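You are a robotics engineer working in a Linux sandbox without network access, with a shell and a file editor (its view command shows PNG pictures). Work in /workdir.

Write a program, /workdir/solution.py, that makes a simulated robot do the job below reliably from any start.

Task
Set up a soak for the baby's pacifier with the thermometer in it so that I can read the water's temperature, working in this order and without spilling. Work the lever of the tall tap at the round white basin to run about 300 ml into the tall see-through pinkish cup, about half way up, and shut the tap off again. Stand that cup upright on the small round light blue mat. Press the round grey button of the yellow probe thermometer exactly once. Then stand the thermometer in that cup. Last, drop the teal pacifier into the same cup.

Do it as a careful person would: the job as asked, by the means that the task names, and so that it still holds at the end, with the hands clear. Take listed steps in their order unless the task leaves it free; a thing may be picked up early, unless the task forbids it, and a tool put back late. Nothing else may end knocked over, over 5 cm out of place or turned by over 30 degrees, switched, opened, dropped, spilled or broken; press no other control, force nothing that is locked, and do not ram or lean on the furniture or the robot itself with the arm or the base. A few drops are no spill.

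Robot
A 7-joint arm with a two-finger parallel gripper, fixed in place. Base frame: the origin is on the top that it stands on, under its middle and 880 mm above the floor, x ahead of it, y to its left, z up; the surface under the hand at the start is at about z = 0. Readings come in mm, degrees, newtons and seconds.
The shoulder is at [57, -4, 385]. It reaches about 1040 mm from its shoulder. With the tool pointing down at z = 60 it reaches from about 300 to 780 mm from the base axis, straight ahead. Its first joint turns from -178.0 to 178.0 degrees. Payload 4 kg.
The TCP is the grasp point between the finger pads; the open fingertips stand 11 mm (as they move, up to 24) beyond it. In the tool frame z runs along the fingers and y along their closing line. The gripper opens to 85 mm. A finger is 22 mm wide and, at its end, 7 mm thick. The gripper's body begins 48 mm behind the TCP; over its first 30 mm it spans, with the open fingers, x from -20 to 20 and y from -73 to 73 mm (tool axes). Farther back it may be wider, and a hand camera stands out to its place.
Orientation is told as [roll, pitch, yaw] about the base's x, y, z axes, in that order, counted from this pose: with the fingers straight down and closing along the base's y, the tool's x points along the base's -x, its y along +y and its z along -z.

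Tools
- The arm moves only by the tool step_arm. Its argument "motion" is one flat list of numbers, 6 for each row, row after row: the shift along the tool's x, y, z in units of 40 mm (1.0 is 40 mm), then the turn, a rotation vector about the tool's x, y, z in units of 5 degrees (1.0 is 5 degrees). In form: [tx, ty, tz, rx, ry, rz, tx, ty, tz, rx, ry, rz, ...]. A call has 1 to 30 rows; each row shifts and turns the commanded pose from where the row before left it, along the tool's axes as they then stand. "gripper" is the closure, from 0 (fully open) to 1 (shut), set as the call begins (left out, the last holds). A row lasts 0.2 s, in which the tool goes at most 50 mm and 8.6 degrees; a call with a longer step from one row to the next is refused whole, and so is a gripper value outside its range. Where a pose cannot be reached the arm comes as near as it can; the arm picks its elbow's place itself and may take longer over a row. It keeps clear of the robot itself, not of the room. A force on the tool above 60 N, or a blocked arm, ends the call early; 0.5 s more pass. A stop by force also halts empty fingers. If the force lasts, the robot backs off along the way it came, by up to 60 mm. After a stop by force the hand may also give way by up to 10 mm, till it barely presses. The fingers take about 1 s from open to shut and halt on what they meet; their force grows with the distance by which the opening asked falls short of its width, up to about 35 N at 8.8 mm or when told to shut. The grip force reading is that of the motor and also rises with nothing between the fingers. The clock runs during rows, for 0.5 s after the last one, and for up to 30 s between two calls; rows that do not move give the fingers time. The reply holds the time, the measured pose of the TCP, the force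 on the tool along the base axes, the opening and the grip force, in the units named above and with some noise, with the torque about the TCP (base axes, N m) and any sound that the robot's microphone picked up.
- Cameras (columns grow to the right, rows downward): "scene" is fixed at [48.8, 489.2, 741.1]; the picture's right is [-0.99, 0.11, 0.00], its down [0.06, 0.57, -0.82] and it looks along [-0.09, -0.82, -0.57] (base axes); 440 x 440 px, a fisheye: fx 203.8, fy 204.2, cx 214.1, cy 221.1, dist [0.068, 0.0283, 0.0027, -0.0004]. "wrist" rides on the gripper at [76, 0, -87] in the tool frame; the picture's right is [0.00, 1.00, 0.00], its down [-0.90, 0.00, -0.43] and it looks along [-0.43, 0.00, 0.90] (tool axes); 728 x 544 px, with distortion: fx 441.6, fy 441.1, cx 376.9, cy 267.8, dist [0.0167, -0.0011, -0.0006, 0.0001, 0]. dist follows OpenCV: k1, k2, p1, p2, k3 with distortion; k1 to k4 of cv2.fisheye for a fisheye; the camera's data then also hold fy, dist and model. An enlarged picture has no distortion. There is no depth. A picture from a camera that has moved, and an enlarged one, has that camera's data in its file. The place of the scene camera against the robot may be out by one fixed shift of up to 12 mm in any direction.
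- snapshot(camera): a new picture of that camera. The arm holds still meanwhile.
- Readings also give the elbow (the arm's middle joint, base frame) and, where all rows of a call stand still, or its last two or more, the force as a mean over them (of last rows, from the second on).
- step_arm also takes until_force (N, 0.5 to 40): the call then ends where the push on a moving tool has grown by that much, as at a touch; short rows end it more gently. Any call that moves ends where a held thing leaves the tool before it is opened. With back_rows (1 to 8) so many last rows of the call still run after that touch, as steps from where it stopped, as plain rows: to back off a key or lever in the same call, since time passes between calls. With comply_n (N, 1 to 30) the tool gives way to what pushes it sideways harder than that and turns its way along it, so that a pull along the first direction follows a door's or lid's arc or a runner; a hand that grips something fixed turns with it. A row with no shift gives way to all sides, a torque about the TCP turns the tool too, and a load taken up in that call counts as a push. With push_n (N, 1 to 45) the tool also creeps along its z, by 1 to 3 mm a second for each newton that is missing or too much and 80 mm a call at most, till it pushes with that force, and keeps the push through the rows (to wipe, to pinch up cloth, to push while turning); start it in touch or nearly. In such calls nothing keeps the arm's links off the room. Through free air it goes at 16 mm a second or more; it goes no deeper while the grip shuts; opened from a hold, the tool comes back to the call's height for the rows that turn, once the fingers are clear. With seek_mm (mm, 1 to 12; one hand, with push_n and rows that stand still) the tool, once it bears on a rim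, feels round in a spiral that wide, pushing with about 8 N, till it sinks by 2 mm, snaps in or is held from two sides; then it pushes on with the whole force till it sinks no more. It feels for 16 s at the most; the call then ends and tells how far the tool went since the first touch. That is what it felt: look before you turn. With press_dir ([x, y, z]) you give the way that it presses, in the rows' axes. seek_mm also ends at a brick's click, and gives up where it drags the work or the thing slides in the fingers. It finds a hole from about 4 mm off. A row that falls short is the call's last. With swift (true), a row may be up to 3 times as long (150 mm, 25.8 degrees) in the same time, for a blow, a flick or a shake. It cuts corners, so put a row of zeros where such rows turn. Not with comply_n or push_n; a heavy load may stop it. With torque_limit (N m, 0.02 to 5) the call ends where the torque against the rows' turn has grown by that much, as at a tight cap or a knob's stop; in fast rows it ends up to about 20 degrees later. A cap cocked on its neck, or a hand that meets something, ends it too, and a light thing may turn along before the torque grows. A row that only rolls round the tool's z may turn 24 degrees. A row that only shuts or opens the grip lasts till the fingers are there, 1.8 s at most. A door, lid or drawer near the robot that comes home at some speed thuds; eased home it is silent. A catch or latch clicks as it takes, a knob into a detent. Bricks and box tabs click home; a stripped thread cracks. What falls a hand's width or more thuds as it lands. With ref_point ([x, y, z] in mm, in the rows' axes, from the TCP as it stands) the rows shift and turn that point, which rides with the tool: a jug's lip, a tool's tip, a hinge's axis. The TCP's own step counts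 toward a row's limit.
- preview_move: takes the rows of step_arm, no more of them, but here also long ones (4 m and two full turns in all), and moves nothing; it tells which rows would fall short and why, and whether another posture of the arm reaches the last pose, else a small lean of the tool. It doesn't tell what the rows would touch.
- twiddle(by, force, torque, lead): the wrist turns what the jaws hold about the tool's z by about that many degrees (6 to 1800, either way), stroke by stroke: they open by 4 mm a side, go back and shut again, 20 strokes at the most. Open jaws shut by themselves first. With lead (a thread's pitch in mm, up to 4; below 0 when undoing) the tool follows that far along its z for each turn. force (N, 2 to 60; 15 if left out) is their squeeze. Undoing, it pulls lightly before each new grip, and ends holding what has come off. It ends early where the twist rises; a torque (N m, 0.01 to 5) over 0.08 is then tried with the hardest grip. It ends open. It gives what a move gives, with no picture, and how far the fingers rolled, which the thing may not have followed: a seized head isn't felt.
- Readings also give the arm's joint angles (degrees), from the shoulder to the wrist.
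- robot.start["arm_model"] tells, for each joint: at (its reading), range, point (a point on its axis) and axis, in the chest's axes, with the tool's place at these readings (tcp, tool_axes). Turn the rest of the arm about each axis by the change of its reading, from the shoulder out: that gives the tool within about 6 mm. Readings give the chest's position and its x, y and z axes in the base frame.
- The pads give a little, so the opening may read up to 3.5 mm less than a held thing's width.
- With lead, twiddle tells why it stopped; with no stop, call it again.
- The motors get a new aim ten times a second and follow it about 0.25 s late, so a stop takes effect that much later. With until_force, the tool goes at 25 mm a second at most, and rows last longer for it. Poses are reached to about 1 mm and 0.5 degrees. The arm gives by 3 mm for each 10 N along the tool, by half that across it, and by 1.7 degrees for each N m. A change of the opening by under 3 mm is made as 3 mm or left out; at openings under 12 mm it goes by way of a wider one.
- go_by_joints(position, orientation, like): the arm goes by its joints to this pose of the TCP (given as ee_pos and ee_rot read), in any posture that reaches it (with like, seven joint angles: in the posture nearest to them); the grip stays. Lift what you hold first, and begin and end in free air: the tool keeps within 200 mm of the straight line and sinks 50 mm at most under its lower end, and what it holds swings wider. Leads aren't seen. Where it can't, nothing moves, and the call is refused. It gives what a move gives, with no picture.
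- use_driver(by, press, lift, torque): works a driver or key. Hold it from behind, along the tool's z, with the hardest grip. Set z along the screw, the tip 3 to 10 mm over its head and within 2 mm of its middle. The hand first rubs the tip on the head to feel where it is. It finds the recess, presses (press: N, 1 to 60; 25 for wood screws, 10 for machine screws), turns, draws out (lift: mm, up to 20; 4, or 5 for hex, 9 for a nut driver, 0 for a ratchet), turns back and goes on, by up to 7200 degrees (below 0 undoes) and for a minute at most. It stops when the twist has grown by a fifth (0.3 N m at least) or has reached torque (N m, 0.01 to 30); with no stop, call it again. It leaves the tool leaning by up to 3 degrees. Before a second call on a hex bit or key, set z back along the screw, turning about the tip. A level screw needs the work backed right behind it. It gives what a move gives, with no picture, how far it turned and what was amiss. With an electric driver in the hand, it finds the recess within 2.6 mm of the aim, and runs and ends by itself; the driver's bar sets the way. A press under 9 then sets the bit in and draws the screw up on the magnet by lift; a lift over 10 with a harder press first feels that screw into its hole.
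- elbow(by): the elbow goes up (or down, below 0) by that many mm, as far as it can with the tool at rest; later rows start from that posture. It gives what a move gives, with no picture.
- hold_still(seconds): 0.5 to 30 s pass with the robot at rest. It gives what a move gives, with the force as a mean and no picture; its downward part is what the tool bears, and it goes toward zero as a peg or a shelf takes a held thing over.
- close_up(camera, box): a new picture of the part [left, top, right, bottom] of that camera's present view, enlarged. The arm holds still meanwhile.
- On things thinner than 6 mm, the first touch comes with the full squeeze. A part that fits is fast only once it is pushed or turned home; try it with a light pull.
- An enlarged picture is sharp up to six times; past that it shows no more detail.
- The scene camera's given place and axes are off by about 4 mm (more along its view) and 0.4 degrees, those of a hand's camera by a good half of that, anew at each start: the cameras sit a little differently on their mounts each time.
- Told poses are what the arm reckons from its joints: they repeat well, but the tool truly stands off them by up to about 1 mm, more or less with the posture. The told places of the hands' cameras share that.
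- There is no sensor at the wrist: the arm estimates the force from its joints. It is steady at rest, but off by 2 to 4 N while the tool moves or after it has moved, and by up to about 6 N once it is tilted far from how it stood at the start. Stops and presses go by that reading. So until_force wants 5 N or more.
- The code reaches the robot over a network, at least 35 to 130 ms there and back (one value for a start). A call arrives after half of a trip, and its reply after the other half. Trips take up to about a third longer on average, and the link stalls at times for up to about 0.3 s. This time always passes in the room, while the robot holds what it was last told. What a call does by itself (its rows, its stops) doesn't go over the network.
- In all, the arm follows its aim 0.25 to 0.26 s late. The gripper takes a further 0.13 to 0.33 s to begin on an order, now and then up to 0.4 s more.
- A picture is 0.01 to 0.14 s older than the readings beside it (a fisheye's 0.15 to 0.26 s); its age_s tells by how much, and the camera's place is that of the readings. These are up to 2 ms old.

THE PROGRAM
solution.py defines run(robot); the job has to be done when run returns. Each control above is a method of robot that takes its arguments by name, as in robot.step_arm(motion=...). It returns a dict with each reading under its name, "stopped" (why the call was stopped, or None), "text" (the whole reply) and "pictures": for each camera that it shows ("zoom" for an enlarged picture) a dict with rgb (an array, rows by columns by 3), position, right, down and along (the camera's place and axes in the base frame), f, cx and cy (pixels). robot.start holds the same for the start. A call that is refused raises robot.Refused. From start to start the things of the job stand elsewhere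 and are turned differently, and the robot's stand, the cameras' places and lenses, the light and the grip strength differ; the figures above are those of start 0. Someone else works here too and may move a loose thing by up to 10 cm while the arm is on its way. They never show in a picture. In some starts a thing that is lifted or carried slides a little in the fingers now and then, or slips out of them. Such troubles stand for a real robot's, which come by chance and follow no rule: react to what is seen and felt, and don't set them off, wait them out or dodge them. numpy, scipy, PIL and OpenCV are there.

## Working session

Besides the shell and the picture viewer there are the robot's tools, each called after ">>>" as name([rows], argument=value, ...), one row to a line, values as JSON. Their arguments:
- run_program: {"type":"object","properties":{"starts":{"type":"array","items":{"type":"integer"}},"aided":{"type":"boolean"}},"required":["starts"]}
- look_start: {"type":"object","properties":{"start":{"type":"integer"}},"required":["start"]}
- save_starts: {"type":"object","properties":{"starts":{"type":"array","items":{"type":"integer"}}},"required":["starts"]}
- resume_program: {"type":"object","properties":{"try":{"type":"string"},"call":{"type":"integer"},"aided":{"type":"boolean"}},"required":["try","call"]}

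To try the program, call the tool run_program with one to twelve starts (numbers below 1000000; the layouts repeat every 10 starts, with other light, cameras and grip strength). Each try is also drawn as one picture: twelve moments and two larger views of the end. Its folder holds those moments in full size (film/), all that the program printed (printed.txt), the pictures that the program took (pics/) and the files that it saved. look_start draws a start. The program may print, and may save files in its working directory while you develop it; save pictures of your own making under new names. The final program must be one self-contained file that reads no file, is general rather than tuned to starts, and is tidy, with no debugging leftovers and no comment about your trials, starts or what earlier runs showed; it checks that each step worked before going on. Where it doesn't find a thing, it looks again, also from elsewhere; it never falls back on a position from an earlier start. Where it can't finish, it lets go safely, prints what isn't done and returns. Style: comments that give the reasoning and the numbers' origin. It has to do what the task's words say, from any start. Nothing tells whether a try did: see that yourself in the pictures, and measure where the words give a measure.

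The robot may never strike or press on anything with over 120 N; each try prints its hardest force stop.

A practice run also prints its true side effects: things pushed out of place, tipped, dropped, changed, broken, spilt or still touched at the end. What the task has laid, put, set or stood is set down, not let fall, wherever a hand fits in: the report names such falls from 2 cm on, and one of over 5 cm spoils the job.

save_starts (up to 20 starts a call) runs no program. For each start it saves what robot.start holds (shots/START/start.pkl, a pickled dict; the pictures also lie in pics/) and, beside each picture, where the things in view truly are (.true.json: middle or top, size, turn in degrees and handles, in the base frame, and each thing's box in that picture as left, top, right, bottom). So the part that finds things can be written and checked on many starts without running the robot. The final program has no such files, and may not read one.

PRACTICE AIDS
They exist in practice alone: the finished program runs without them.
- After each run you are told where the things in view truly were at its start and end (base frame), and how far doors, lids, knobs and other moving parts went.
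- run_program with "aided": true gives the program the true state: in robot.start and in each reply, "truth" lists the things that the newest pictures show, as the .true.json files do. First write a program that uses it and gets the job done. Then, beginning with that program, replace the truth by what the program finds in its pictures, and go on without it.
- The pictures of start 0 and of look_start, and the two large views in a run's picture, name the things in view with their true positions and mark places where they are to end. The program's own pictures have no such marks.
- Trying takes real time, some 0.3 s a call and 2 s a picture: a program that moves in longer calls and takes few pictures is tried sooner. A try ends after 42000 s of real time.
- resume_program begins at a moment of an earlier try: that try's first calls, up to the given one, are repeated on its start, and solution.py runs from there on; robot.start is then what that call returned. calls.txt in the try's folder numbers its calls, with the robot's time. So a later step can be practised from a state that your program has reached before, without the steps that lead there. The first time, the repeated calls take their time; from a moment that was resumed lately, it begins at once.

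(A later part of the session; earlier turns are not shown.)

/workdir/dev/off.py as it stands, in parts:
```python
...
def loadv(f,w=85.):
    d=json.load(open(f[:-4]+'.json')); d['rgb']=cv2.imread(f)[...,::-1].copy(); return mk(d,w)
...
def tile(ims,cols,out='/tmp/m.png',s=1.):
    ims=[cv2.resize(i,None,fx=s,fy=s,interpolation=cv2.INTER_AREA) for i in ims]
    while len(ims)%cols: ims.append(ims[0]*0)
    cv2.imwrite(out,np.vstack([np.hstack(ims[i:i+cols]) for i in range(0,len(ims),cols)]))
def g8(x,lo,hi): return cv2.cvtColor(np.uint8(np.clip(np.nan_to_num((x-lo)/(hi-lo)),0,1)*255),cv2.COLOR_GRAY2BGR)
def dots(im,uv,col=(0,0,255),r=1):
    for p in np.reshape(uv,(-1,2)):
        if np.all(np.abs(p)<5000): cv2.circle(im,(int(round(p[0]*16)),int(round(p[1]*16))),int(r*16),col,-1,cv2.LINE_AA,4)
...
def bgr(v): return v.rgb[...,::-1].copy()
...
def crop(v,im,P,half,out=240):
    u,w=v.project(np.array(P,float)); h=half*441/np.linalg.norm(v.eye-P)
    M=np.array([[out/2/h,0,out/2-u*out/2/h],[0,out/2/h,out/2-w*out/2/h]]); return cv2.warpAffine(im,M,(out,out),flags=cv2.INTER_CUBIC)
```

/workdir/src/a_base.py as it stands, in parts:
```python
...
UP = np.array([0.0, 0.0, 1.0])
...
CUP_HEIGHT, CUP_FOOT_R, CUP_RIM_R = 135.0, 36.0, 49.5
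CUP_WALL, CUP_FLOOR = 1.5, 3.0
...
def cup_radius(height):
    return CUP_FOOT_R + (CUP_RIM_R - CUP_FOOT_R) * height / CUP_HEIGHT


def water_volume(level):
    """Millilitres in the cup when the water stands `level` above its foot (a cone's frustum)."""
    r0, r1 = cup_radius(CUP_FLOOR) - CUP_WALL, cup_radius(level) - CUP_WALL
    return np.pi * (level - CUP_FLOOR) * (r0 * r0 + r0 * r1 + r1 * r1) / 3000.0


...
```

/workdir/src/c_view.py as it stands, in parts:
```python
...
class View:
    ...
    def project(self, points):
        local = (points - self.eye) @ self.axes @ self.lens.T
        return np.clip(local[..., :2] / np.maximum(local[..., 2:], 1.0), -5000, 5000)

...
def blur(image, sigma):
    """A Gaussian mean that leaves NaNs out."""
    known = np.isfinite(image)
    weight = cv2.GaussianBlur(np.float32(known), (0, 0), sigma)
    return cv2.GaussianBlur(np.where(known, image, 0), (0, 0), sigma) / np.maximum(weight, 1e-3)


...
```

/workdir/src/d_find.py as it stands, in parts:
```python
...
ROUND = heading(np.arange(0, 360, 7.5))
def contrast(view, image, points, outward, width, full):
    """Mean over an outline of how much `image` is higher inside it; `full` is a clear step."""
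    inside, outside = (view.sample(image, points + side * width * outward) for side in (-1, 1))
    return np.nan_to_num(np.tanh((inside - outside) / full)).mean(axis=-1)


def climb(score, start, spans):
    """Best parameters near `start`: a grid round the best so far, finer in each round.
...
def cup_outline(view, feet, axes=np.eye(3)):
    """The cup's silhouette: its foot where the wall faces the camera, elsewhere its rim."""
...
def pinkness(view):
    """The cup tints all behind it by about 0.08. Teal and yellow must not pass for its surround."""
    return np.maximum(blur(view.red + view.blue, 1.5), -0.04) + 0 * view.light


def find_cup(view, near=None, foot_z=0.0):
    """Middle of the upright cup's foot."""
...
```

View /tmp/m.png

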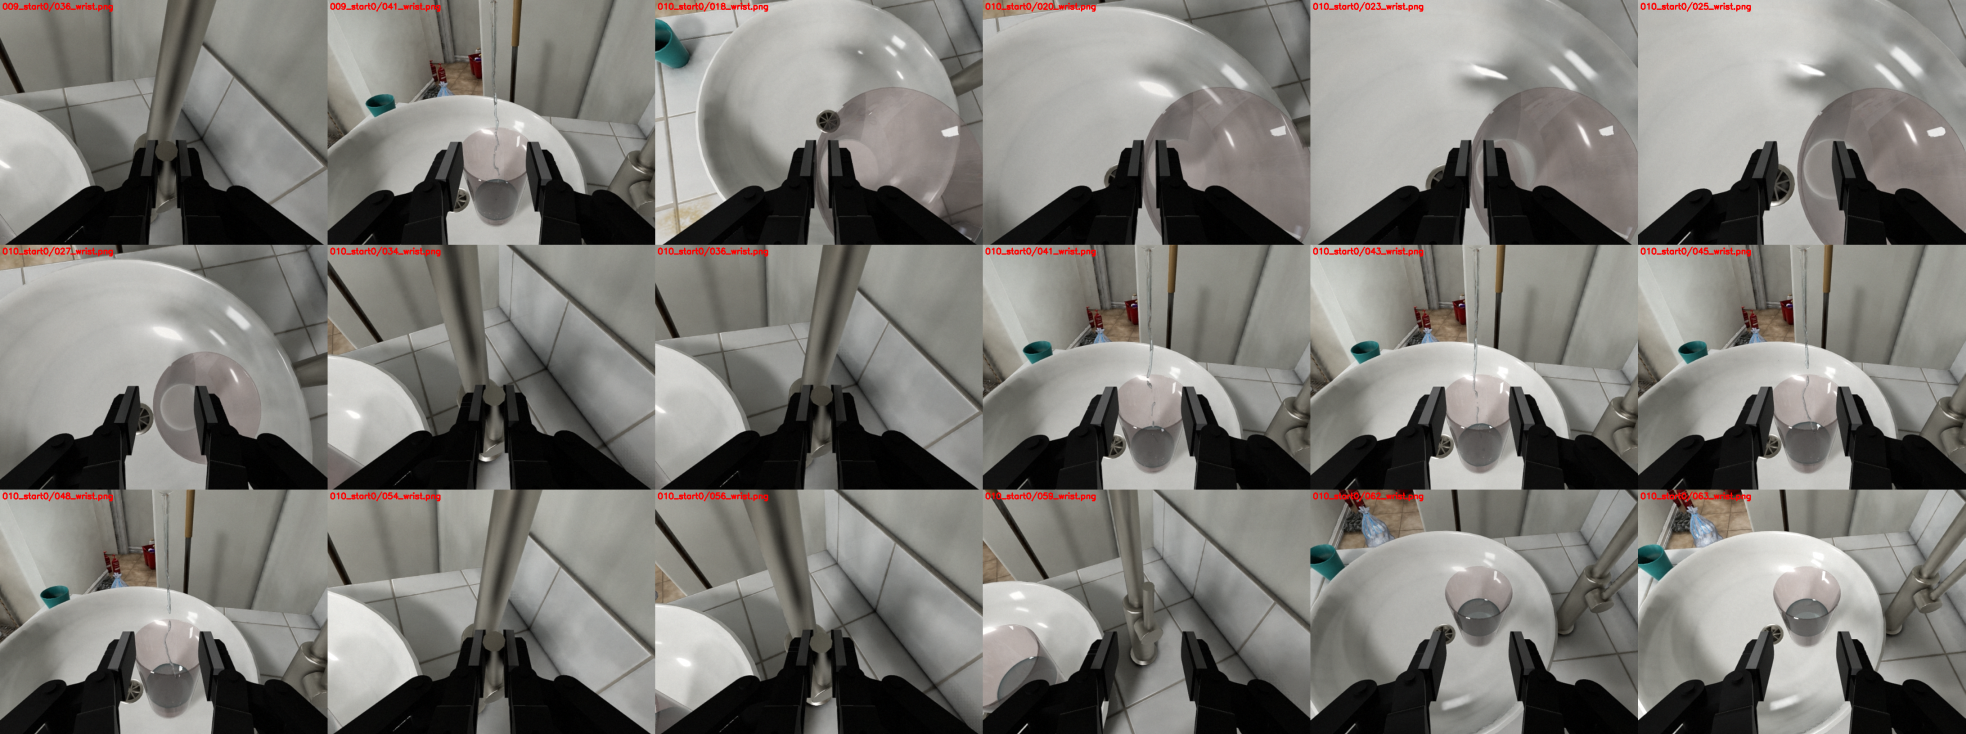

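```bash
cd /workdir; cat >> src/d_find.py <<'E'


def water_level(view, foot):
    """Height of the water above the cup's foot: its surface is a disc darker and bluer than the cup."""
    wet = -blur(view.red, 1.0) * 3 - view.light

    def score(levels, width):
        radii = cup_radius(levels[:, :1, None]) - CUP_WALL
        return contrast(view, wet, foot + levels[:, :1, None] * UP + radii * ROUND, ROUND, width, 0.3)

    levels = np.arange(CUP_FLOOR, CUP_HEIGHT)[:, None]
    level, strength = climb(score, levels[np.argmax(score(levels, 2.5))], [3])
    return level[0], strength
E
cat > dev/t15.py <<'E'
exec(open('/workdir/dev/off.py').read())
rows=[[] for _ in range(3)]
for f,w in (('010_start0/pics/027',36),('010_start0/pics/041',42),('010_start0/pics/045',42),('010_start0/pics/048',42),('010_start0/pics/062',42),('011_start0/pics/063',42)):
    v=loadv(f'runs/{f}_wrist.png',w); foot,s=find_cup(v,np.array([900,-300.]),12); h,s2=water_level(v,foot); print(foot,s,h,s2,water_volume(h))
    P=foot+68*UP; k=150/(90*441/np.linalg.norm(v.eye-P))
    for j,im in enumerate((bgr(v),g8(v.red,-.2,.2),g8(pinkness(v),-.15,.25))):
        im=crop(v,im,P,90,300)
        if j==1: dots(im,(v.project(foot+h*UP+(cup_radius(h)-1.5)*ROUND)-v.project(P))*k+150)
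        if j==2: dots(im,(v.project(cup_outline(v,foot)[0])-v.project(P))*k+150)
        rows[j].append(im)
tile(sum(rows,[]),6)
E
python3 dev/t15.py
```

```text
[ 900.2 -298.7   12. ] 0.6964149 134.18400000000003 0.20852755 710.887409155169
[ 900.2 -298.7   12. ] 0.36718747 21.5896 0.6940543 74.57122322793741
[ 900.2 -298.2   12. ] 0.38008437 33.816 0.66480565 127.93084335211573
[ 900.5 -298.6   12. ] 0.3877083 39.8056 0.6403709 155.36256193131976
[ 899.9 -299.6   12. ] 0.54939973 58.0 0.76676345 244.06651098632918
[ 900.2 -299.9   12. ] 0.5565267 57.676 0.76869935 242.41471742629346
```

View /tmp/m.png

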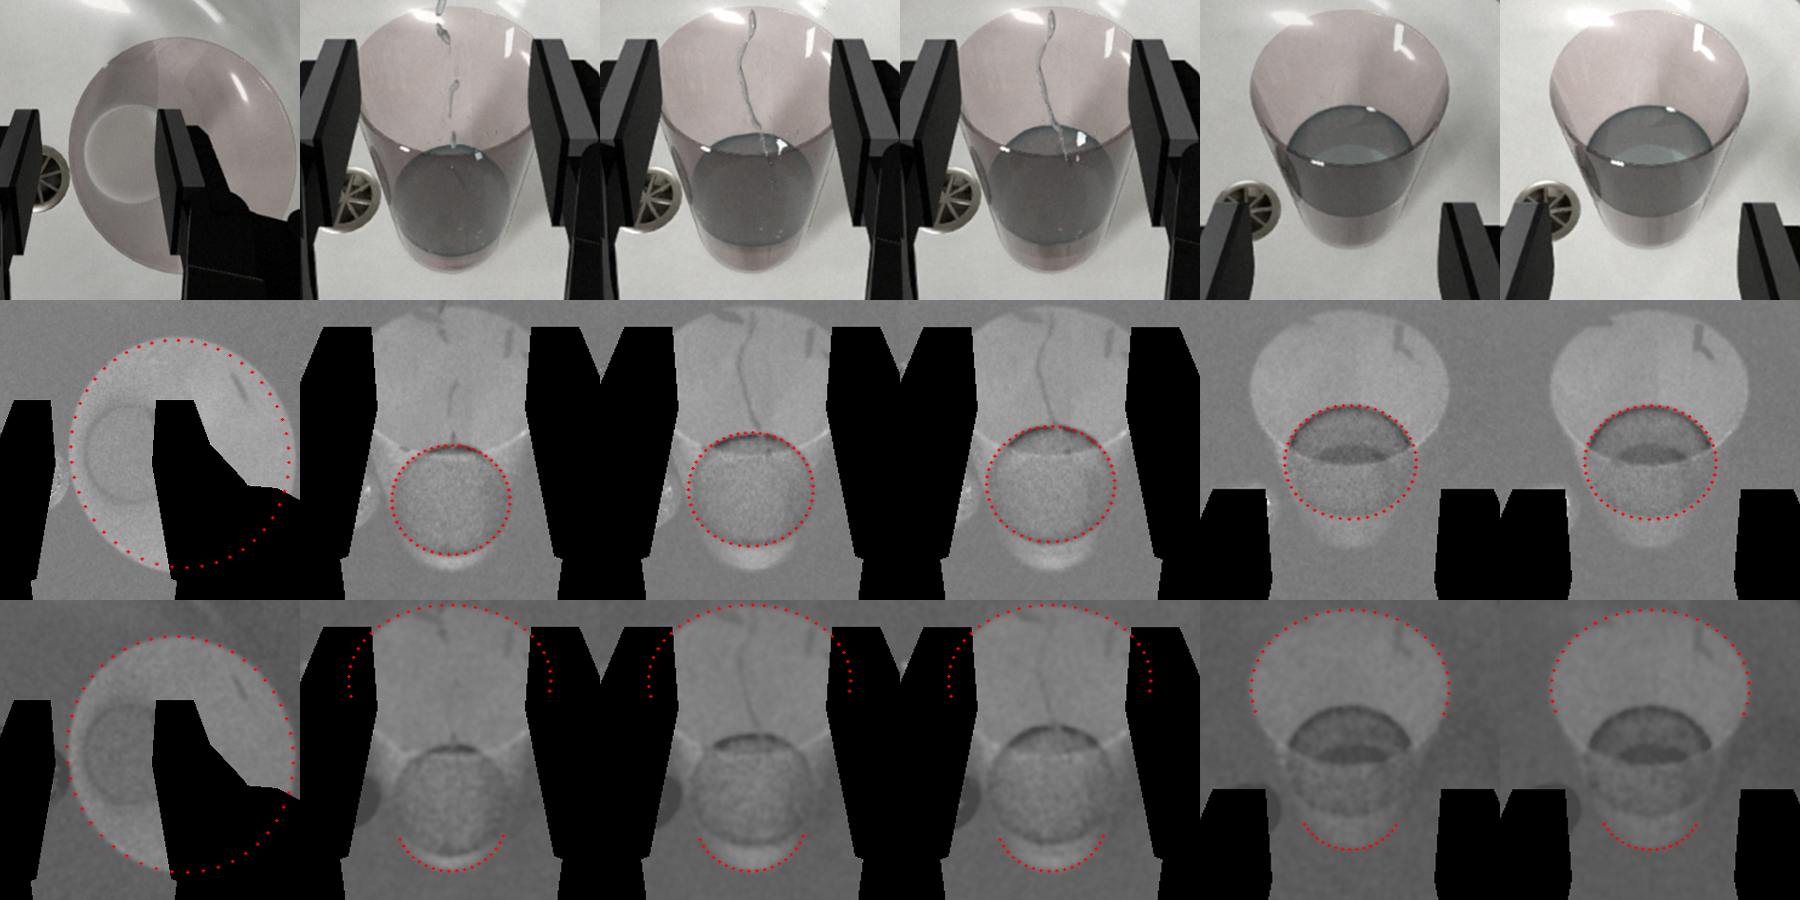

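```bash
cd /workdir; ls -la . src dev; wc -l src/*; cat src/a_base.py
```

```text
.:
total 20512
drwxr-xr-x  8 agent agent    4096 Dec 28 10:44 .
drwxr-xr-x 22 root  root     4096 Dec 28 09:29 ..
drwxr-xr-x  2 agent agent    4096 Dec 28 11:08 dev
-rw-r--r--  1 agent agent 3296743 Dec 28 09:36 m_scene0.png
-rw-r--r--  1 agent agent 3333203 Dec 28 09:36 m_scene1.png
-rw-r--r--  1 agent agent 7134767 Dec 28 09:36 m_wrist0.png
-rw-r--r--  1 agent agent 7161552 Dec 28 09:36 m_wrist1.png
drwxr-xr-x  2 agent agent    4096 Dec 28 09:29 pics
drwxr-xr-x 25 agent agent    4096 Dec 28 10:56 runs
drwxr-xr-x 22 agent agent    4096 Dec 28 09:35 shots
-rw-r--r--  1 agent agent   35306 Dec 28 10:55 solution.py
drwxr-xr-x  2 agent agent    4096 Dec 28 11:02 src
drwxr-xr-x  3 agent agent    4096 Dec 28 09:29 start0
-rw-r--r--  1 agent agent     889 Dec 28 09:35 t1.py

dev:
total 108
drwxr-xr-x 2 agent agent 4096 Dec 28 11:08 .
drwxr-xr-x 8 agent agent 4096 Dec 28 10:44 ..
-rw-r--r-- 1 agent agent 8735 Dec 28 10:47 S.pkl
-rw-r--r-- 1 agent agent 1807 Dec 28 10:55 T.pkl
-rw-r--r-- 1 agent agent 1833 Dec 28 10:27 e1.py
-rw-r--r-- 1 agent agent 2031 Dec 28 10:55 e2.py
-rw-r--r-- 1 agent agent 6536 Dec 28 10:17 lib0.py
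-rw-r--r-- 1 agent agent  544 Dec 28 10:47 mk2.py
-rw-r--r-- 1 agent agent  554 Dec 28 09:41 mont.py
-rw-r--r-- 1 agent agent 2561 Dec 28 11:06 off.py
-rw-r--r-- 1 agent agent  741 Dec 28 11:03 t10.py
-rw-r--r-- 1 agent agent  707 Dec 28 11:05 t11.py
-rw-r--r-- 1 agent agent  472 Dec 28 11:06 t12.py
-rw-r--r-- 1 agent agent 1369 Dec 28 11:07 t13.py
-rw-r--r-- 1 agent agent  581 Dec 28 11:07 t14.py
-rw-r--r-- 1 agent agent  779 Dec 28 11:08 t15.py
-rw-r--r-- 1 agent agent  948 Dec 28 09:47 t2.py
-rw-r--r-- 1 agent agent 1470 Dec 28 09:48 t3.py
-rw-r--r-- 1 agent agent  679 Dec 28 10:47 t4.py
-rw-r--r-- 1 agent agent  368 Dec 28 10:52 t5.py
-rw-r--r-- 1 agent agent  708 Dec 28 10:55 t6.py
-rw-r--r-- 1 agent agent  558 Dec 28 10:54 t7.py
-rw-r--r-- 1 agent agent  582 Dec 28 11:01 t8.py
-rw-r--r-- 1 agent agent  623 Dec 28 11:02 t9.py

src:
total 56
drwxr-xr-x 2 agent agent  4096 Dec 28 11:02 .
drwxr-xr-x 8 agent agent  4096 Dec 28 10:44 ..
-rw-r--r-- 1 agent agent  5947 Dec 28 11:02 a_base.py
-rw-r--r-- 1 agent agent 16946 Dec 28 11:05 b_arm.py
-rw-r--r-- 1 agent agent  6386 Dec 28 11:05 c_view.py
-rw-r--r-- 1 agent agent 11471 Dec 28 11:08 d_find.py
  147 src/a_base.py
  311 src/b_arm.py
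  112 src/c_view.py
  234 src/d_find.py
  804 total
"""Fill the cup at the tap, stand it on the mat, and put the thermometer and the pacifier in.

Everything is found with the wrist camera, by laying the known outline of a thing over the
picture. Free moves are checked against a model of the arm and of what was seen on the counter.
Lengths are in mm and angles in degrees, in the robot's base frame unless said otherwise.
"""
import itertools

import cv2
import numpy as np
from scipy import ndimage
from scipy.spatial import cKDTree
from scipy.spatial.transform import Rotation

UP = np.array([0.0, 0.0, 1.0])
TOOL_DOWN = np.diag([-1.0, 1.0, -1.0])   # the pose from which roll, pitch and yaw are counted
CAMERA_AT = np.array([76.0, 0.0, -87.0])  # wrist camera in the tool frame, from the data sheet
CAMERA_DIP = 25.5                         # it looks this far in toward the fingers
FULL_OPENING = 85.0

# Shapes of the things, as measured in wrist pictures.
CUP_HEIGHT, CUP_FOOT_R, CUP_RIM_R = 135.0, 36.0, 49.5
CUP_WALL, CUP_FLOOR = 1.5, 3.0
MAT_R, MAT_HEIGHT = 46.0, 4.0
BULB_R, BULB_HEIGHT = 8.5, 26.0  # the pacifier's teat, when it lies on its shield
# The thermometer in its own frame: from its middle, x toward the tip and z out of the display.
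BODY_ENDS, BODY_HALF_WIDTH, TIP = (-85.0, -5.0), 14.0, np.array([85.0, 0.0, 0.0])
BUTTON, BUTTON_R, DISPLAY = np.array([-73.0, 0.0, 11.0]), 6.0, np.array([-31.0, 0.0, 8.0])
BASIN_R, BASIN_HEIGHT, BASIN_FLOOR, DRAIN_R = 190.0, 119.0, 12.0, 21.0
BASIN_PROFILE = [(0, 8), (105, 8), (150, 40), (178, 85), (187, 116)]  # radius, height

# The tap in the basin's frame: origin under the drain, x along the wall (away from the lever's
# side), y away from the wall. Each tube is a centre line and a radius.
SPOUT = np.array([0.0, -70.0, 330.0])
TAP_TUBES = [
    ([(0, -250, 20), (0, -250, 158)], 20.0),
    ([(0, -250, 170), (0, -250, 345)], 11.0),
    ([(0, -228, 378), (0, -175, 400)], 11.0),
    ([(0, -145, 400), (0, -92, 378)], 11.0),
    ([(0, -70, 355), (0, -70, 332)], 11.0),
]
LEVER_PIVOT = np.array([-36.0, -250.0, 135.0])  # the lever is an upright pin that tips toward y
LEVER_LENGTH, LEVER_R = 89.0, 6.0
WALL_Y, SHELF_Y, SHELF_END_X, SHELF_UNDERSIDE = -400.0, -240.0, -290.0, 455.0


class Failed(Exception):
    """A step of the job cannot be done."""


# ---------------------------------------------------------------- geometry

def heading(azimuth):
    """Level unit vector(s) at an azimuth."""
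    a = np.radians(azimuth)
    return np.stack([np.cos(a), np.sin(a), np.zeros_like(a)], axis=-1)


def azimuth_of(v):
    return float(np.degrees(np.arctan2(v[1], v[0])))


def turn(axis, angle):
    return Rotation.from_rotvec(np.asarray(axis, float) * angle, degrees=True).as_matrix()


def tool_axes(azimuth, tilt, lean=0.0):
    """Tool pointing `tilt` from straight down toward `azimuth`, the camera on that side.

    `lean` then rolls it about the level line toward the azimuth.
    """
    ahead, t = heading(azimuth), np.radians(tilt)
    z = np.sin(t) * ahead - np.cos(t) * UP
    x = np.cos(t) * ahead + np.sin(t) * UP
    return turn(ahead, lean) @ np.column_stack([x, np.cross(z, x), z])


def camera_pose(target, azimuth, slant, distance):
    """Tool pose whose camera looks at `target` toward `azimuth`, `slant` from straight down."""
    axes = tool_axes(azimuth, slant + CAMERA_DIP)
    eye = target - distance * tool_axes(azimuth, slant)[:, 2]
    return eye - axes @ CAMERA_AT, axes


def at_height(p, z):
    return np.array([p[0], p[1], z], float)


def level_distance(a, b):
    return np.linalg.norm((np.asarray(a) - np.asarray(b))[..., :2], axis=-1)


def polyline(corners, step):
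    """Points about `step` apart along straight pieces."""
    corners = np.asarray(corners, float)
    return np.vstack([np.linspace(a, b, int(np.linalg.norm(b - a) / step) + 2)
                      for a, b in zip(corners, corners[1:])])


def lathe(profile, step=7.0):
    """Points on the surface that a (radius, height) profile sweeps about the z axis."""
    return np.vstack([r * heading(np.linspace(0, 360, int(2 * np.pi * r / step) + 1,
                                              endpoint=False)) + z * UP
                      for r, z in polyline(profile, step)])


def cup_radius(height):
    return CUP_FOOT_R + (CUP_RIM_R - CUP_FOOT_R) * height / CUP_HEIGHT


def water_volume(level):
    """Millilitres in the cup when the water stands `level` above its foot (a cone's frustum)."""
    r0, r1 = cup_radius(CUP_FLOOR) - CUP_WALL, cup_radius(level) - CUP_WALL
    return np.pi * (level - CUP_FLOOR) * (r0 * r0 + r0 * r1 + r1 * r1) / 3000.0


class Basin:
    """The basin's frame: where its drain is and which way the counter runs."""

    def __init__(self, x, y, azimuth):
        self.origin, self.azimuth = np.array([x, y, 0.0]), float(azimuth)
        self.axes = turn(UP, azimuth)

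    def to_base(self, p):
        return np.asarray(p, float) @ self.axes.T + self.origin

    def from_base(self, p):
        return (np.asarray(p, float) - self.origin) @ self.axes


def finger_reach(opening):
    """How far the fingertips stand beyond the TCP: 11 mm open and 24 mm shut, along an arc."""
    return 24.0 - 13.0 * (opening / FULL_OPENING) ** 2.5


def hand_spheres(opening):
    """Spheres (x, y, z, radius; tool frame) that cover fingers, knuckles, body and cameras."""
    tip, half = finger_reach(opening), opening / 2
    knuckle = 42.0 + 10.0 * opening / FULL_OPENING  # the hand is 127 wide shut and 146 open
    one_side = [(x, half + 5, tip - back, 7) for x in (-5, 5) for back in (6, 18, 31)]
    one_side += [(0, half + 12, tip - 46, 15), (0, (half + 12 + knuckle) / 2, tip - 58, 19),
                 (0, knuckle, -66, 22), (0, 22, -68, 22), (55, 28, -160, 25)]
    middle = [(0, 0, -105, 40), (0, 0, -140, 44), (78, 0, -98, 25), (50, 0, -115, 15),
              (60, 0, -160, 25)]
    one_side = np.array(one_side, float)
    return np.vstack([one_side, one_side * [1, -1, 1, 1], middle])
```

```bash
cd /workdir; cat src/b_arm.py
```

```text
# ---------------------------------------------------------------- the arm and its surroundings

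class Kinematics:
    """The arm's model, for many postures (rows of seven joint angles) at once."""

    def __init__(self, start):
        model, chest = start["arm_model"], np.array(start["chest axes"]).T
        origin = np.array(start["chest position"])
        self.home = np.array(model["at"])
        self.low, self.high = np.array(model["range"]).T
        self.points = np.array(model["point"]) @ chest.T + origin
        self.axes = np.array(model["axis"]) @ chest.T
        self.axes /= np.linalg.norm(self.axes, axis=1, keepdims=True)
        self.tcp = chest @ model["tcp"] + origin
        self.tool = Rotation.from_matrix(chest @ np.array(model["tool_axes"]).T).as_matrix()

    def forward(self, q):
        """TCP, tool axes, and a point and direction of each joint's axis."""
        angles = np.radians(q - self.home)
        rot, shift = np.tile(np.eye(3), (len(q), 1, 1)), np.zeros((len(q), 3))
        points, axes = [], []
        for point, axis, angle in zip(self.points, self.axes, angles.T):
            points.append(rot @ point + shift)
            axes.append(rot @ axis)
            rot = rot @ Rotation.from_rotvec(np.outer(angle, axis)).as_matrix()
            shift = points[-1] - rot @ point
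        return rot @ self.tcp + shift, rot @ self.tool, np.stack(points, 1), np.stack(axes, 1)

    def solve(self, q, position, axes, steps, tidy=0.0):
        """Move postures to a pose by the least joint motion, which is also what step_arm does.

        `tidy` draws the spare freedom toward an elbow on top and a wrist in mid range.
        Returns the postures and whether each arrived, 2 degrees inside the joints' ranges.
        """
        arm = 300.0  # weighs a shift against a turn
        for step in range(steps + 1):
            tcp, tool, points, joints = self.forward(q)
            twist = Rotation.from_matrix(axes @ tool.transpose(0, 2, 1)).as_rotvec()
            error = np.hstack([(position - tcp) / arm, twist])
            if step == steps:
                return q, np.linalg.norm(error, axis=1) < 0.006
            moves = np.concatenate([np.cross(joints, tcp[:, None] - points) / arm, joints], 2)
            inverse = moves @ np.linalg.inv(moves.transpose(0, 2, 1) @ moves + 1e-3 * np.eye(6))
            change = np.degrees(inverse @ error[..., None])[..., 0]
            if step < steps - 6:
                pull = -tidy * (q * [0, 0, 1, 0, 0.3, 0, 0.3])[..., None]
                change += (pull - inverse @ (moves.transpose(0, 2, 1) @ pull))[..., 0]
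            change /= np.maximum(1, np.abs(change).max(axis=1, keepdims=True) / 20)
            q = np.clip(q + change, self.low + 2, self.high - 2)

    def spheres(self, q, hand):
        """Centres (postures x spheres x 3) and radii that cover the hand and the arm's links."""
        tcp, tool, points, _ = self.forward(q)
        centres = [tcp[:, None] + hand[:, :3] @ tool.transpose(0, 2, 1)]
        radii = [hand[:, 3]]
        for inner, outer, count, radius in ((5, 6, 5, 48), (3, 5, 7, 52), (2, 3, 4, 56)):
            share = np.linspace(0, 0.85, count)[:, None]
            centres.append(points[:, [inner]] * (1 - share) + points[:, [outer]] * share)
            radii.append(np.full(count, radius))
        return np.concatenate(centres, 1), np.concatenate(radii)


class Room:
    """What the arm has to keep clear of: the counter, the wall, and named clouds of points."""

    FAR = 60.0  # gaps wider than this all count the same

    def __init__(self):
        self.basin, self.clouds = None, {}
        self.edges = np.zeros((0, 3))  # what stereo has shown of the things on the counter
        self.floor = 260.0             # till then, the hand stays above any bottle or toothbrush

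    def set(self, name, points):
        self.clouds[name] = cKDTree(points)

    def forget(self, name):
        self.clouds.pop(name, None)

    def set_basin(self, basin):
        self.basin = basin
        self.set("basin", basin.to_base(lathe(BASIN_PROFILE)))
        line = polyline([p for corners, _ in TAP_TUBES for p in corners], 6.0)
        radius = np.where(line[:, 2] < 170, 20.0, 11.0)[:, None]
        self.set("tap", basin.to_base(np.vstack(
            [line + radius * d for d in np.vstack([np.eye(3), -np.eye(3)])])))
        self.set("lever", basin.to_base(polyline([LEVER_PIVOT, LEVER_PIVOT + LEVER_LENGTH * UP], 6)))

    def add_edges(self, points):
        """Take in edge points, without those of the basin, tap and wall, whose shape is known."""
        local = self.basin.from_base(points)
        new = ((level_distance(local, [0, 0, 0]) > BASIN_R + 12) & (local[:, 1] > WALL_Y + 20)
               & (level_distance(local, LEVER_PIVOT + [25, 0, 0]) > 50))
        self.keep_edges(np.vstack([self.edges, points[new]]))

    def clear_edges(self, middle, radius):
        """Drop the edges of one of the job's things, which is kept track of by its name."""
        self.keep_edges(self.edges[level_distance(self.edges, middle) > radius])

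    def keep_edges(self, points):
        """Keep the highest edge in each 5 mm square, and count all under it as solid."""
        points = points[np.argsort(-points[:, 2])]
        self.edges = points[np.unique(np.round(points[:, :2] / 5), axis=0, return_index=True)[1]]
        solid = np.vstack([self.edges - depth * UP for depth in range(0, 280, 8)])
        self.set("clutter", solid[solid[:, 2] > 0])

    def gaps(self, centres, radii, ignore=()):
        """The narrowest gap between the spheres and anything else, for each posture."""
        gap = centres[..., 2] - (-np.inf if "counter" in ignore else self.floor)
        if self.basin is not None:
            x, y, z = np.moveaxis(self.basin.from_base(centres), -1, 0)
            shelves = np.maximum([x - SHELF_END_X, y - SHELF_Y, SHELF_UNDERSIDE - z], 0)
            gap = np.minimum(gap, np.minimum(y - WALL_Y, np.linalg.norm(shelves, axis=0)))
        for name, tree in self.clouds.items():
            if name not in ignore:
                reach = self.FAR + radii.max()
                gap = np.minimum(gap, tree.query(centres, distance_upper_bound=reach)[0])
        return np.minimum((gap - radii).min(axis=1), self.FAR)


class Arm:
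    """Moves the arm, and keeps its newest readings."""

    def __init__(self, robot, room):
        self.robot, self.room = robot, room
        self.model = Kinematics(robot.start)
        self.random = np.random.default_rng(0)
        self.load = np.zeros((0, 4))  # spheres round what the hand holds, in the tool frame
        self.camera_shift = np.zeros(3)
        self.take(robot.start)

    def take(self, reply):
        self.reply = reply
        self.position = np.array(reply["ee_pos"], float)
        self.axes = Rotation.from_euler("xyz", reply["ee_rot"], degrees=True).as_matrix() @ TOOL_DOWN
        self.joints = np.array(reply["joint angles"], float)
        self.opening = reply["width"]
        return reply

    def look(self):
        return View(self.robot.snapshot(camera="wrist")["pictures"]["wrist"], self)

    def grip(self, opening):
        self.take(self.robot.step_arm(motion=[0.0] * 12, gripper=1 - opening / FULL_OPENING))

    def follow(self, poses, **options):
        """One row for each pose, 30 rows to a call. Returns why it stopped early, or None."""
        for first in range(0, len(poses), 30):
            rows, (p, axes) = [], (self.position, self.axes)
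            for next_p, next_axes in poses[first:first + 30]:
                rows += list(axes.T @ (next_p - p) / 40)
                rows += list(Rotation.from_matrix(axes.T @ next_axes).as_rotvec(degrees=True) / 5)
                p, axes = next_p, next_axes
            reply = self.take(self.robot.step_arm(motion=[float(r) for r in rows], **options))
            if reply["stopped"]:
                return reply["stopped"]
        return None

    def line_to(self, position, axes, speed, smooth=True):
        """Poses 0.2 s apart on a straight line, by default starting and ending gently."""
        twist = Rotation.from_matrix(axes @ self.axes.T).as_rotvec()
        # A degree of turn counts as 6 mm, so that both limits of a row are met at about 240 mm/s.
        length = max(np.linalg.norm(position - self.position), 6 * np.degrees(np.linalg.norm(twist)))
        count = int(length * (np.pi / 2 if smooth else 1) / (0.2 * speed)) + 1
        shares = np.arange(1, count + 1) / count
        shares = (1 - np.cos(np.pi * shares)) / 2 if smooth else shares
        return [(self.position + s * (position - self.position),
                 Rotation.from_rotvec(s * twist).as_matrix() @ self.axes) for s in shares]

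    def move(self, position, axes=None, speed=200.0):
        """A straight move that has to arrive."""
        stopped = self.follow(self.line_to(position, self.axes if axes is None else axes, speed))
        if stopped or np.linalg.norm(self.position - position) > 12:
            raise Failed(f"the arm did not get to {np.round(position)} ({stopped or 'out of reach'})")

    def feel(self, position, axes=None, speed=25.0, force=6.0):
        """A slow straight move that ends at a touch. Returns whether it touched."""
        poses = self.line_to(position, self.axes if axes is None else axes, speed, smooth=False)
        return self.follow(poses, until_force=force) is not None

    def gaps(self, q, opening=None, ignore=(), load=None):
        hand = np.vstack([hand_spheres(self.opening if opening is None else opening),
                          self.load if load is None else load])
        centres, radii = self.model.spheres(q, hand)
        # The robot's own column, 55 mm round its first joint, is in the way of the hand only.
        own = centres[:, :len(hand)] - self.model.points[0] * [1, 1, 0]
        own[..., 2] = np.maximum(own[..., 2] - self.model.points[1, 2], 0)
        own = (np.linalg.norm(own, axis=2) - 55 - hand[:, 3]).min(axis=1)
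        return np.minimum(own, self.room.gaps(centres, radii, ignore))

    def trace(self, q, ways):
        """Postures along straight moves through each way's poses, and which ways can be done."""
        postures, done = [q], np.ones(len(q), bool)
        for leg in range(len(ways[0])):
            p0, axes0 = self.model.forward(q)[:2]
            p1, axes1 = (np.array([way[leg][k] for way in ways]) for k in (0, 1))
            twist = Rotation.from_matrix(axes1 @ axes0.transpose(0, 2, 1)).as_rotvec()
            count = int(max(np.linalg.norm(p1 - p0, axis=1).max() / 25, np.abs(twist).max() / 0.1)) + 1
            for s in np.arange(1, count + 1) / count:
                axes = Rotation.from_rotvec(s * twist).as_matrix() @ axes0
                q, arrived = self.model.solve(q, p0 + s * (p1 - p0), axes, 5)
                postures.append(q)
                done &= arrived
        return np.stack(postures, 1), done

    def rank(self, ways, costs=None, gap=3.0, **check):
        """Ways (lists of poses) that are in reach and clear, best first: (index, first posture)."""
        costs = np.zeros(len(ways)) if costs is None else np.asarray(costs, float)
        # Seeds: the present posture, and elbow on top with the wrist rolled to either side.
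        seeds = [[azimuth_of(way[0][0]), 45, 0, 95, j5, j6, j7] for way in ways
                 for j5, j6, j7 in ((0, 30, 0), (0, 30, 120), (0, 30, -120), (80, -30, 60),
                                    (-80, -30, -60))]
        index = np.r_[np.repeat(np.arange(len(ways)), 5), np.arange(len(ways))]
        seeds = np.vstack([seeds, np.tile(self.joints, (len(ways), 1))])
        p, axes = (np.array([ways[i][0][k] for i in index]) for k in (0, 1))
        q, arrived = self.model.solve(seeds, p, axes, 40, tidy=0.2)
        # The elbow stays on top and ahead, away from the shelves and from the camera's pole.
        arrived &= (q[:, 1] > -3) & (np.abs(q[:, 2]) < 45)
        _, distinct = np.unique(np.c_[index, np.round(q / 15)][arrived], axis=0, return_index=True)
        q, index = q[arrived][distinct], index[arrived][distinct]
        if len(q):
            postures, done = self.trace(q, [ways[i] for i in index])
            postures, index = postures[done], index[done]
        if not len(index):
            return []
        gaps = self.gaps(postures.reshape(-1, 7), **check).reshape(len(index), -1).min(axis=1)
        spare = np.minimum(postures - self.model.low, self.model.high - postures).min(axis=(1, 2))
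        # A point of cost stands for about 10 degrees of joint travel.
        cost = (costs[index] + np.maximum(25 - gaps, 0) ** 2 / 10 + np.maximum(10 - spare, 0)
                + np.abs(postures[:, 0] - self.joints).max(axis=1) / 10
                + np.abs(postures[:, 0, 2]) / 15)
        return [(index[i], postures[i, 0]) for i in np.argsort(cost) if gaps[i] >= gap]

    def route(self, goal):
        """Postures that lead to `goal` by clear straight lines in joint space, or None."""
        def narrowest(starts, ends):
            share = np.linspace(0, 1, 20)[:, None, None]
            q = (starts * (1 - share) + ends * share).reshape(-1, 7)
            return self.gaps(q).reshape(20, -1).min(axis=0)

        wanted = min(30.0, self.gaps(np.array([self.joints, goal])).min() - 3)
        if narrowest(self.joints[None], goal[None])[0] >= wanted:
            return [goal]
        for spread in (10, 20, 35):
            share = self.random.uniform(0.1, 0.9, (80, 1))
            vias = self.joints + share * (goal - self.joints) + self.random.normal(0, spread, (80, 7))
            vias[:, 1] -= spread  # a more upright upper arm lifts the hand
            vias = np.clip(vias, self.model.low + 5, self.model.high - 5)
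            vias = vias[self.gaps(vias) >= wanted]
            if len(vias):
                vias = vias[np.minimum(narrowest(self.joints, vias), narrowest(vias, goal)) >= wanted]
            if len(vias):
                length = np.linalg.norm(vias - self.joints, axis=1) + np.linalg.norm(vias - goal, axis=1)
                return [vias[np.argmin(length)], goal]
        return None

    def swing(self, goal):
        """Go to a posture along the straight line in joint space."""
        start = self.joints
        tcp, axes = self.model.forward(np.linspace(start, goal, 9))[:2]
        # go_by_joints refuses arcs that sink 50 mm or bulge 200 mm: those go in two halves.
        bulge = np.linalg.norm(tcp - np.linspace(tcp[0], tcp[-1], 9), axis=1).max()
        if bulge > 150 or tcp[:, 2].min() < min(tcp[0, 2], tcp[-1, 2]) - 35:
            self.swing((start + goal) / 2)
            return self.swing(goal)
        angles = Rotation.from_matrix(axes[-1] @ TOOL_DOWN).as_euler("xyz", degrees=True)
        reply = self.take(self.robot.go_by_joints(
            position=tcp[-1].tolist(), orientation=angles.tolist(), like=goal.tolist()))
        if reply["stopped"]:
            raise Failed(f"the arm was stopped on its way ({reply['stopped']})")

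    def reach(self, ways, costs=None, **check):
        """Go to the first pose of the best way that can be got to. Returns its index, or None."""
        for index, posture in self.rank(ways, costs, **check)[:8]:
            route = self.route(posture)
            if route is None:
                continue
            try:
                for goal in route:
                    self.swing(goal)
            except self.robot.Refused:
                continue
            return index
        return None


    def aim(self, target, distance, slant=10.0, azimuth=None, offsets=((0, 0, 0),)):
        """Point the camera at `target`, about as asked. Returns the poses for the offsets."""
        azimuth = azimuth_of(target) if azimuth is None else azimuth
        changes = list(itertools.product((0, -20, 20, -45, 45), (0, 12, -12, 25, -25, -36),
                                         (0, 60, 130)))
        poses = [camera_pose(target, azimuth + a, slant + s, distance + d) for a, s, d in changes]
        ways = [[(p + offset, axes) for offset in offsets] for p, axes in poses]
        chosen = self.reach(ways, [abs(a) / 4 + abs(s) / 1.5 + d / 6 for a, s, d in changes], gap=20)
        if chosen is None:
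            raise Failed(f"the camera cannot be brought to look at {np.round(target)}")
        return ways[chosen]

    def look_at(self, target, distance, slant=10.0, azimuth=None):
        self.aim(target, distance, slant, azimuth)
        return self.look()

    def scan(self, target, distance):
        """Five pictures of a part of the counter, from which the room learns what stands there."""
        offsets = [np.zeros(3)] + [45 * heading(a) for a in (0, 90, 180, 270)]
        views = []
        for position, axes in self.aim(target, distance, offsets=offsets):
            self.move(position, axes)
            views.append(self.look())
        self.room.add_edges(edge_points([views[i] for i in (0, 1, 3, 2, 4)]))
        return views
```

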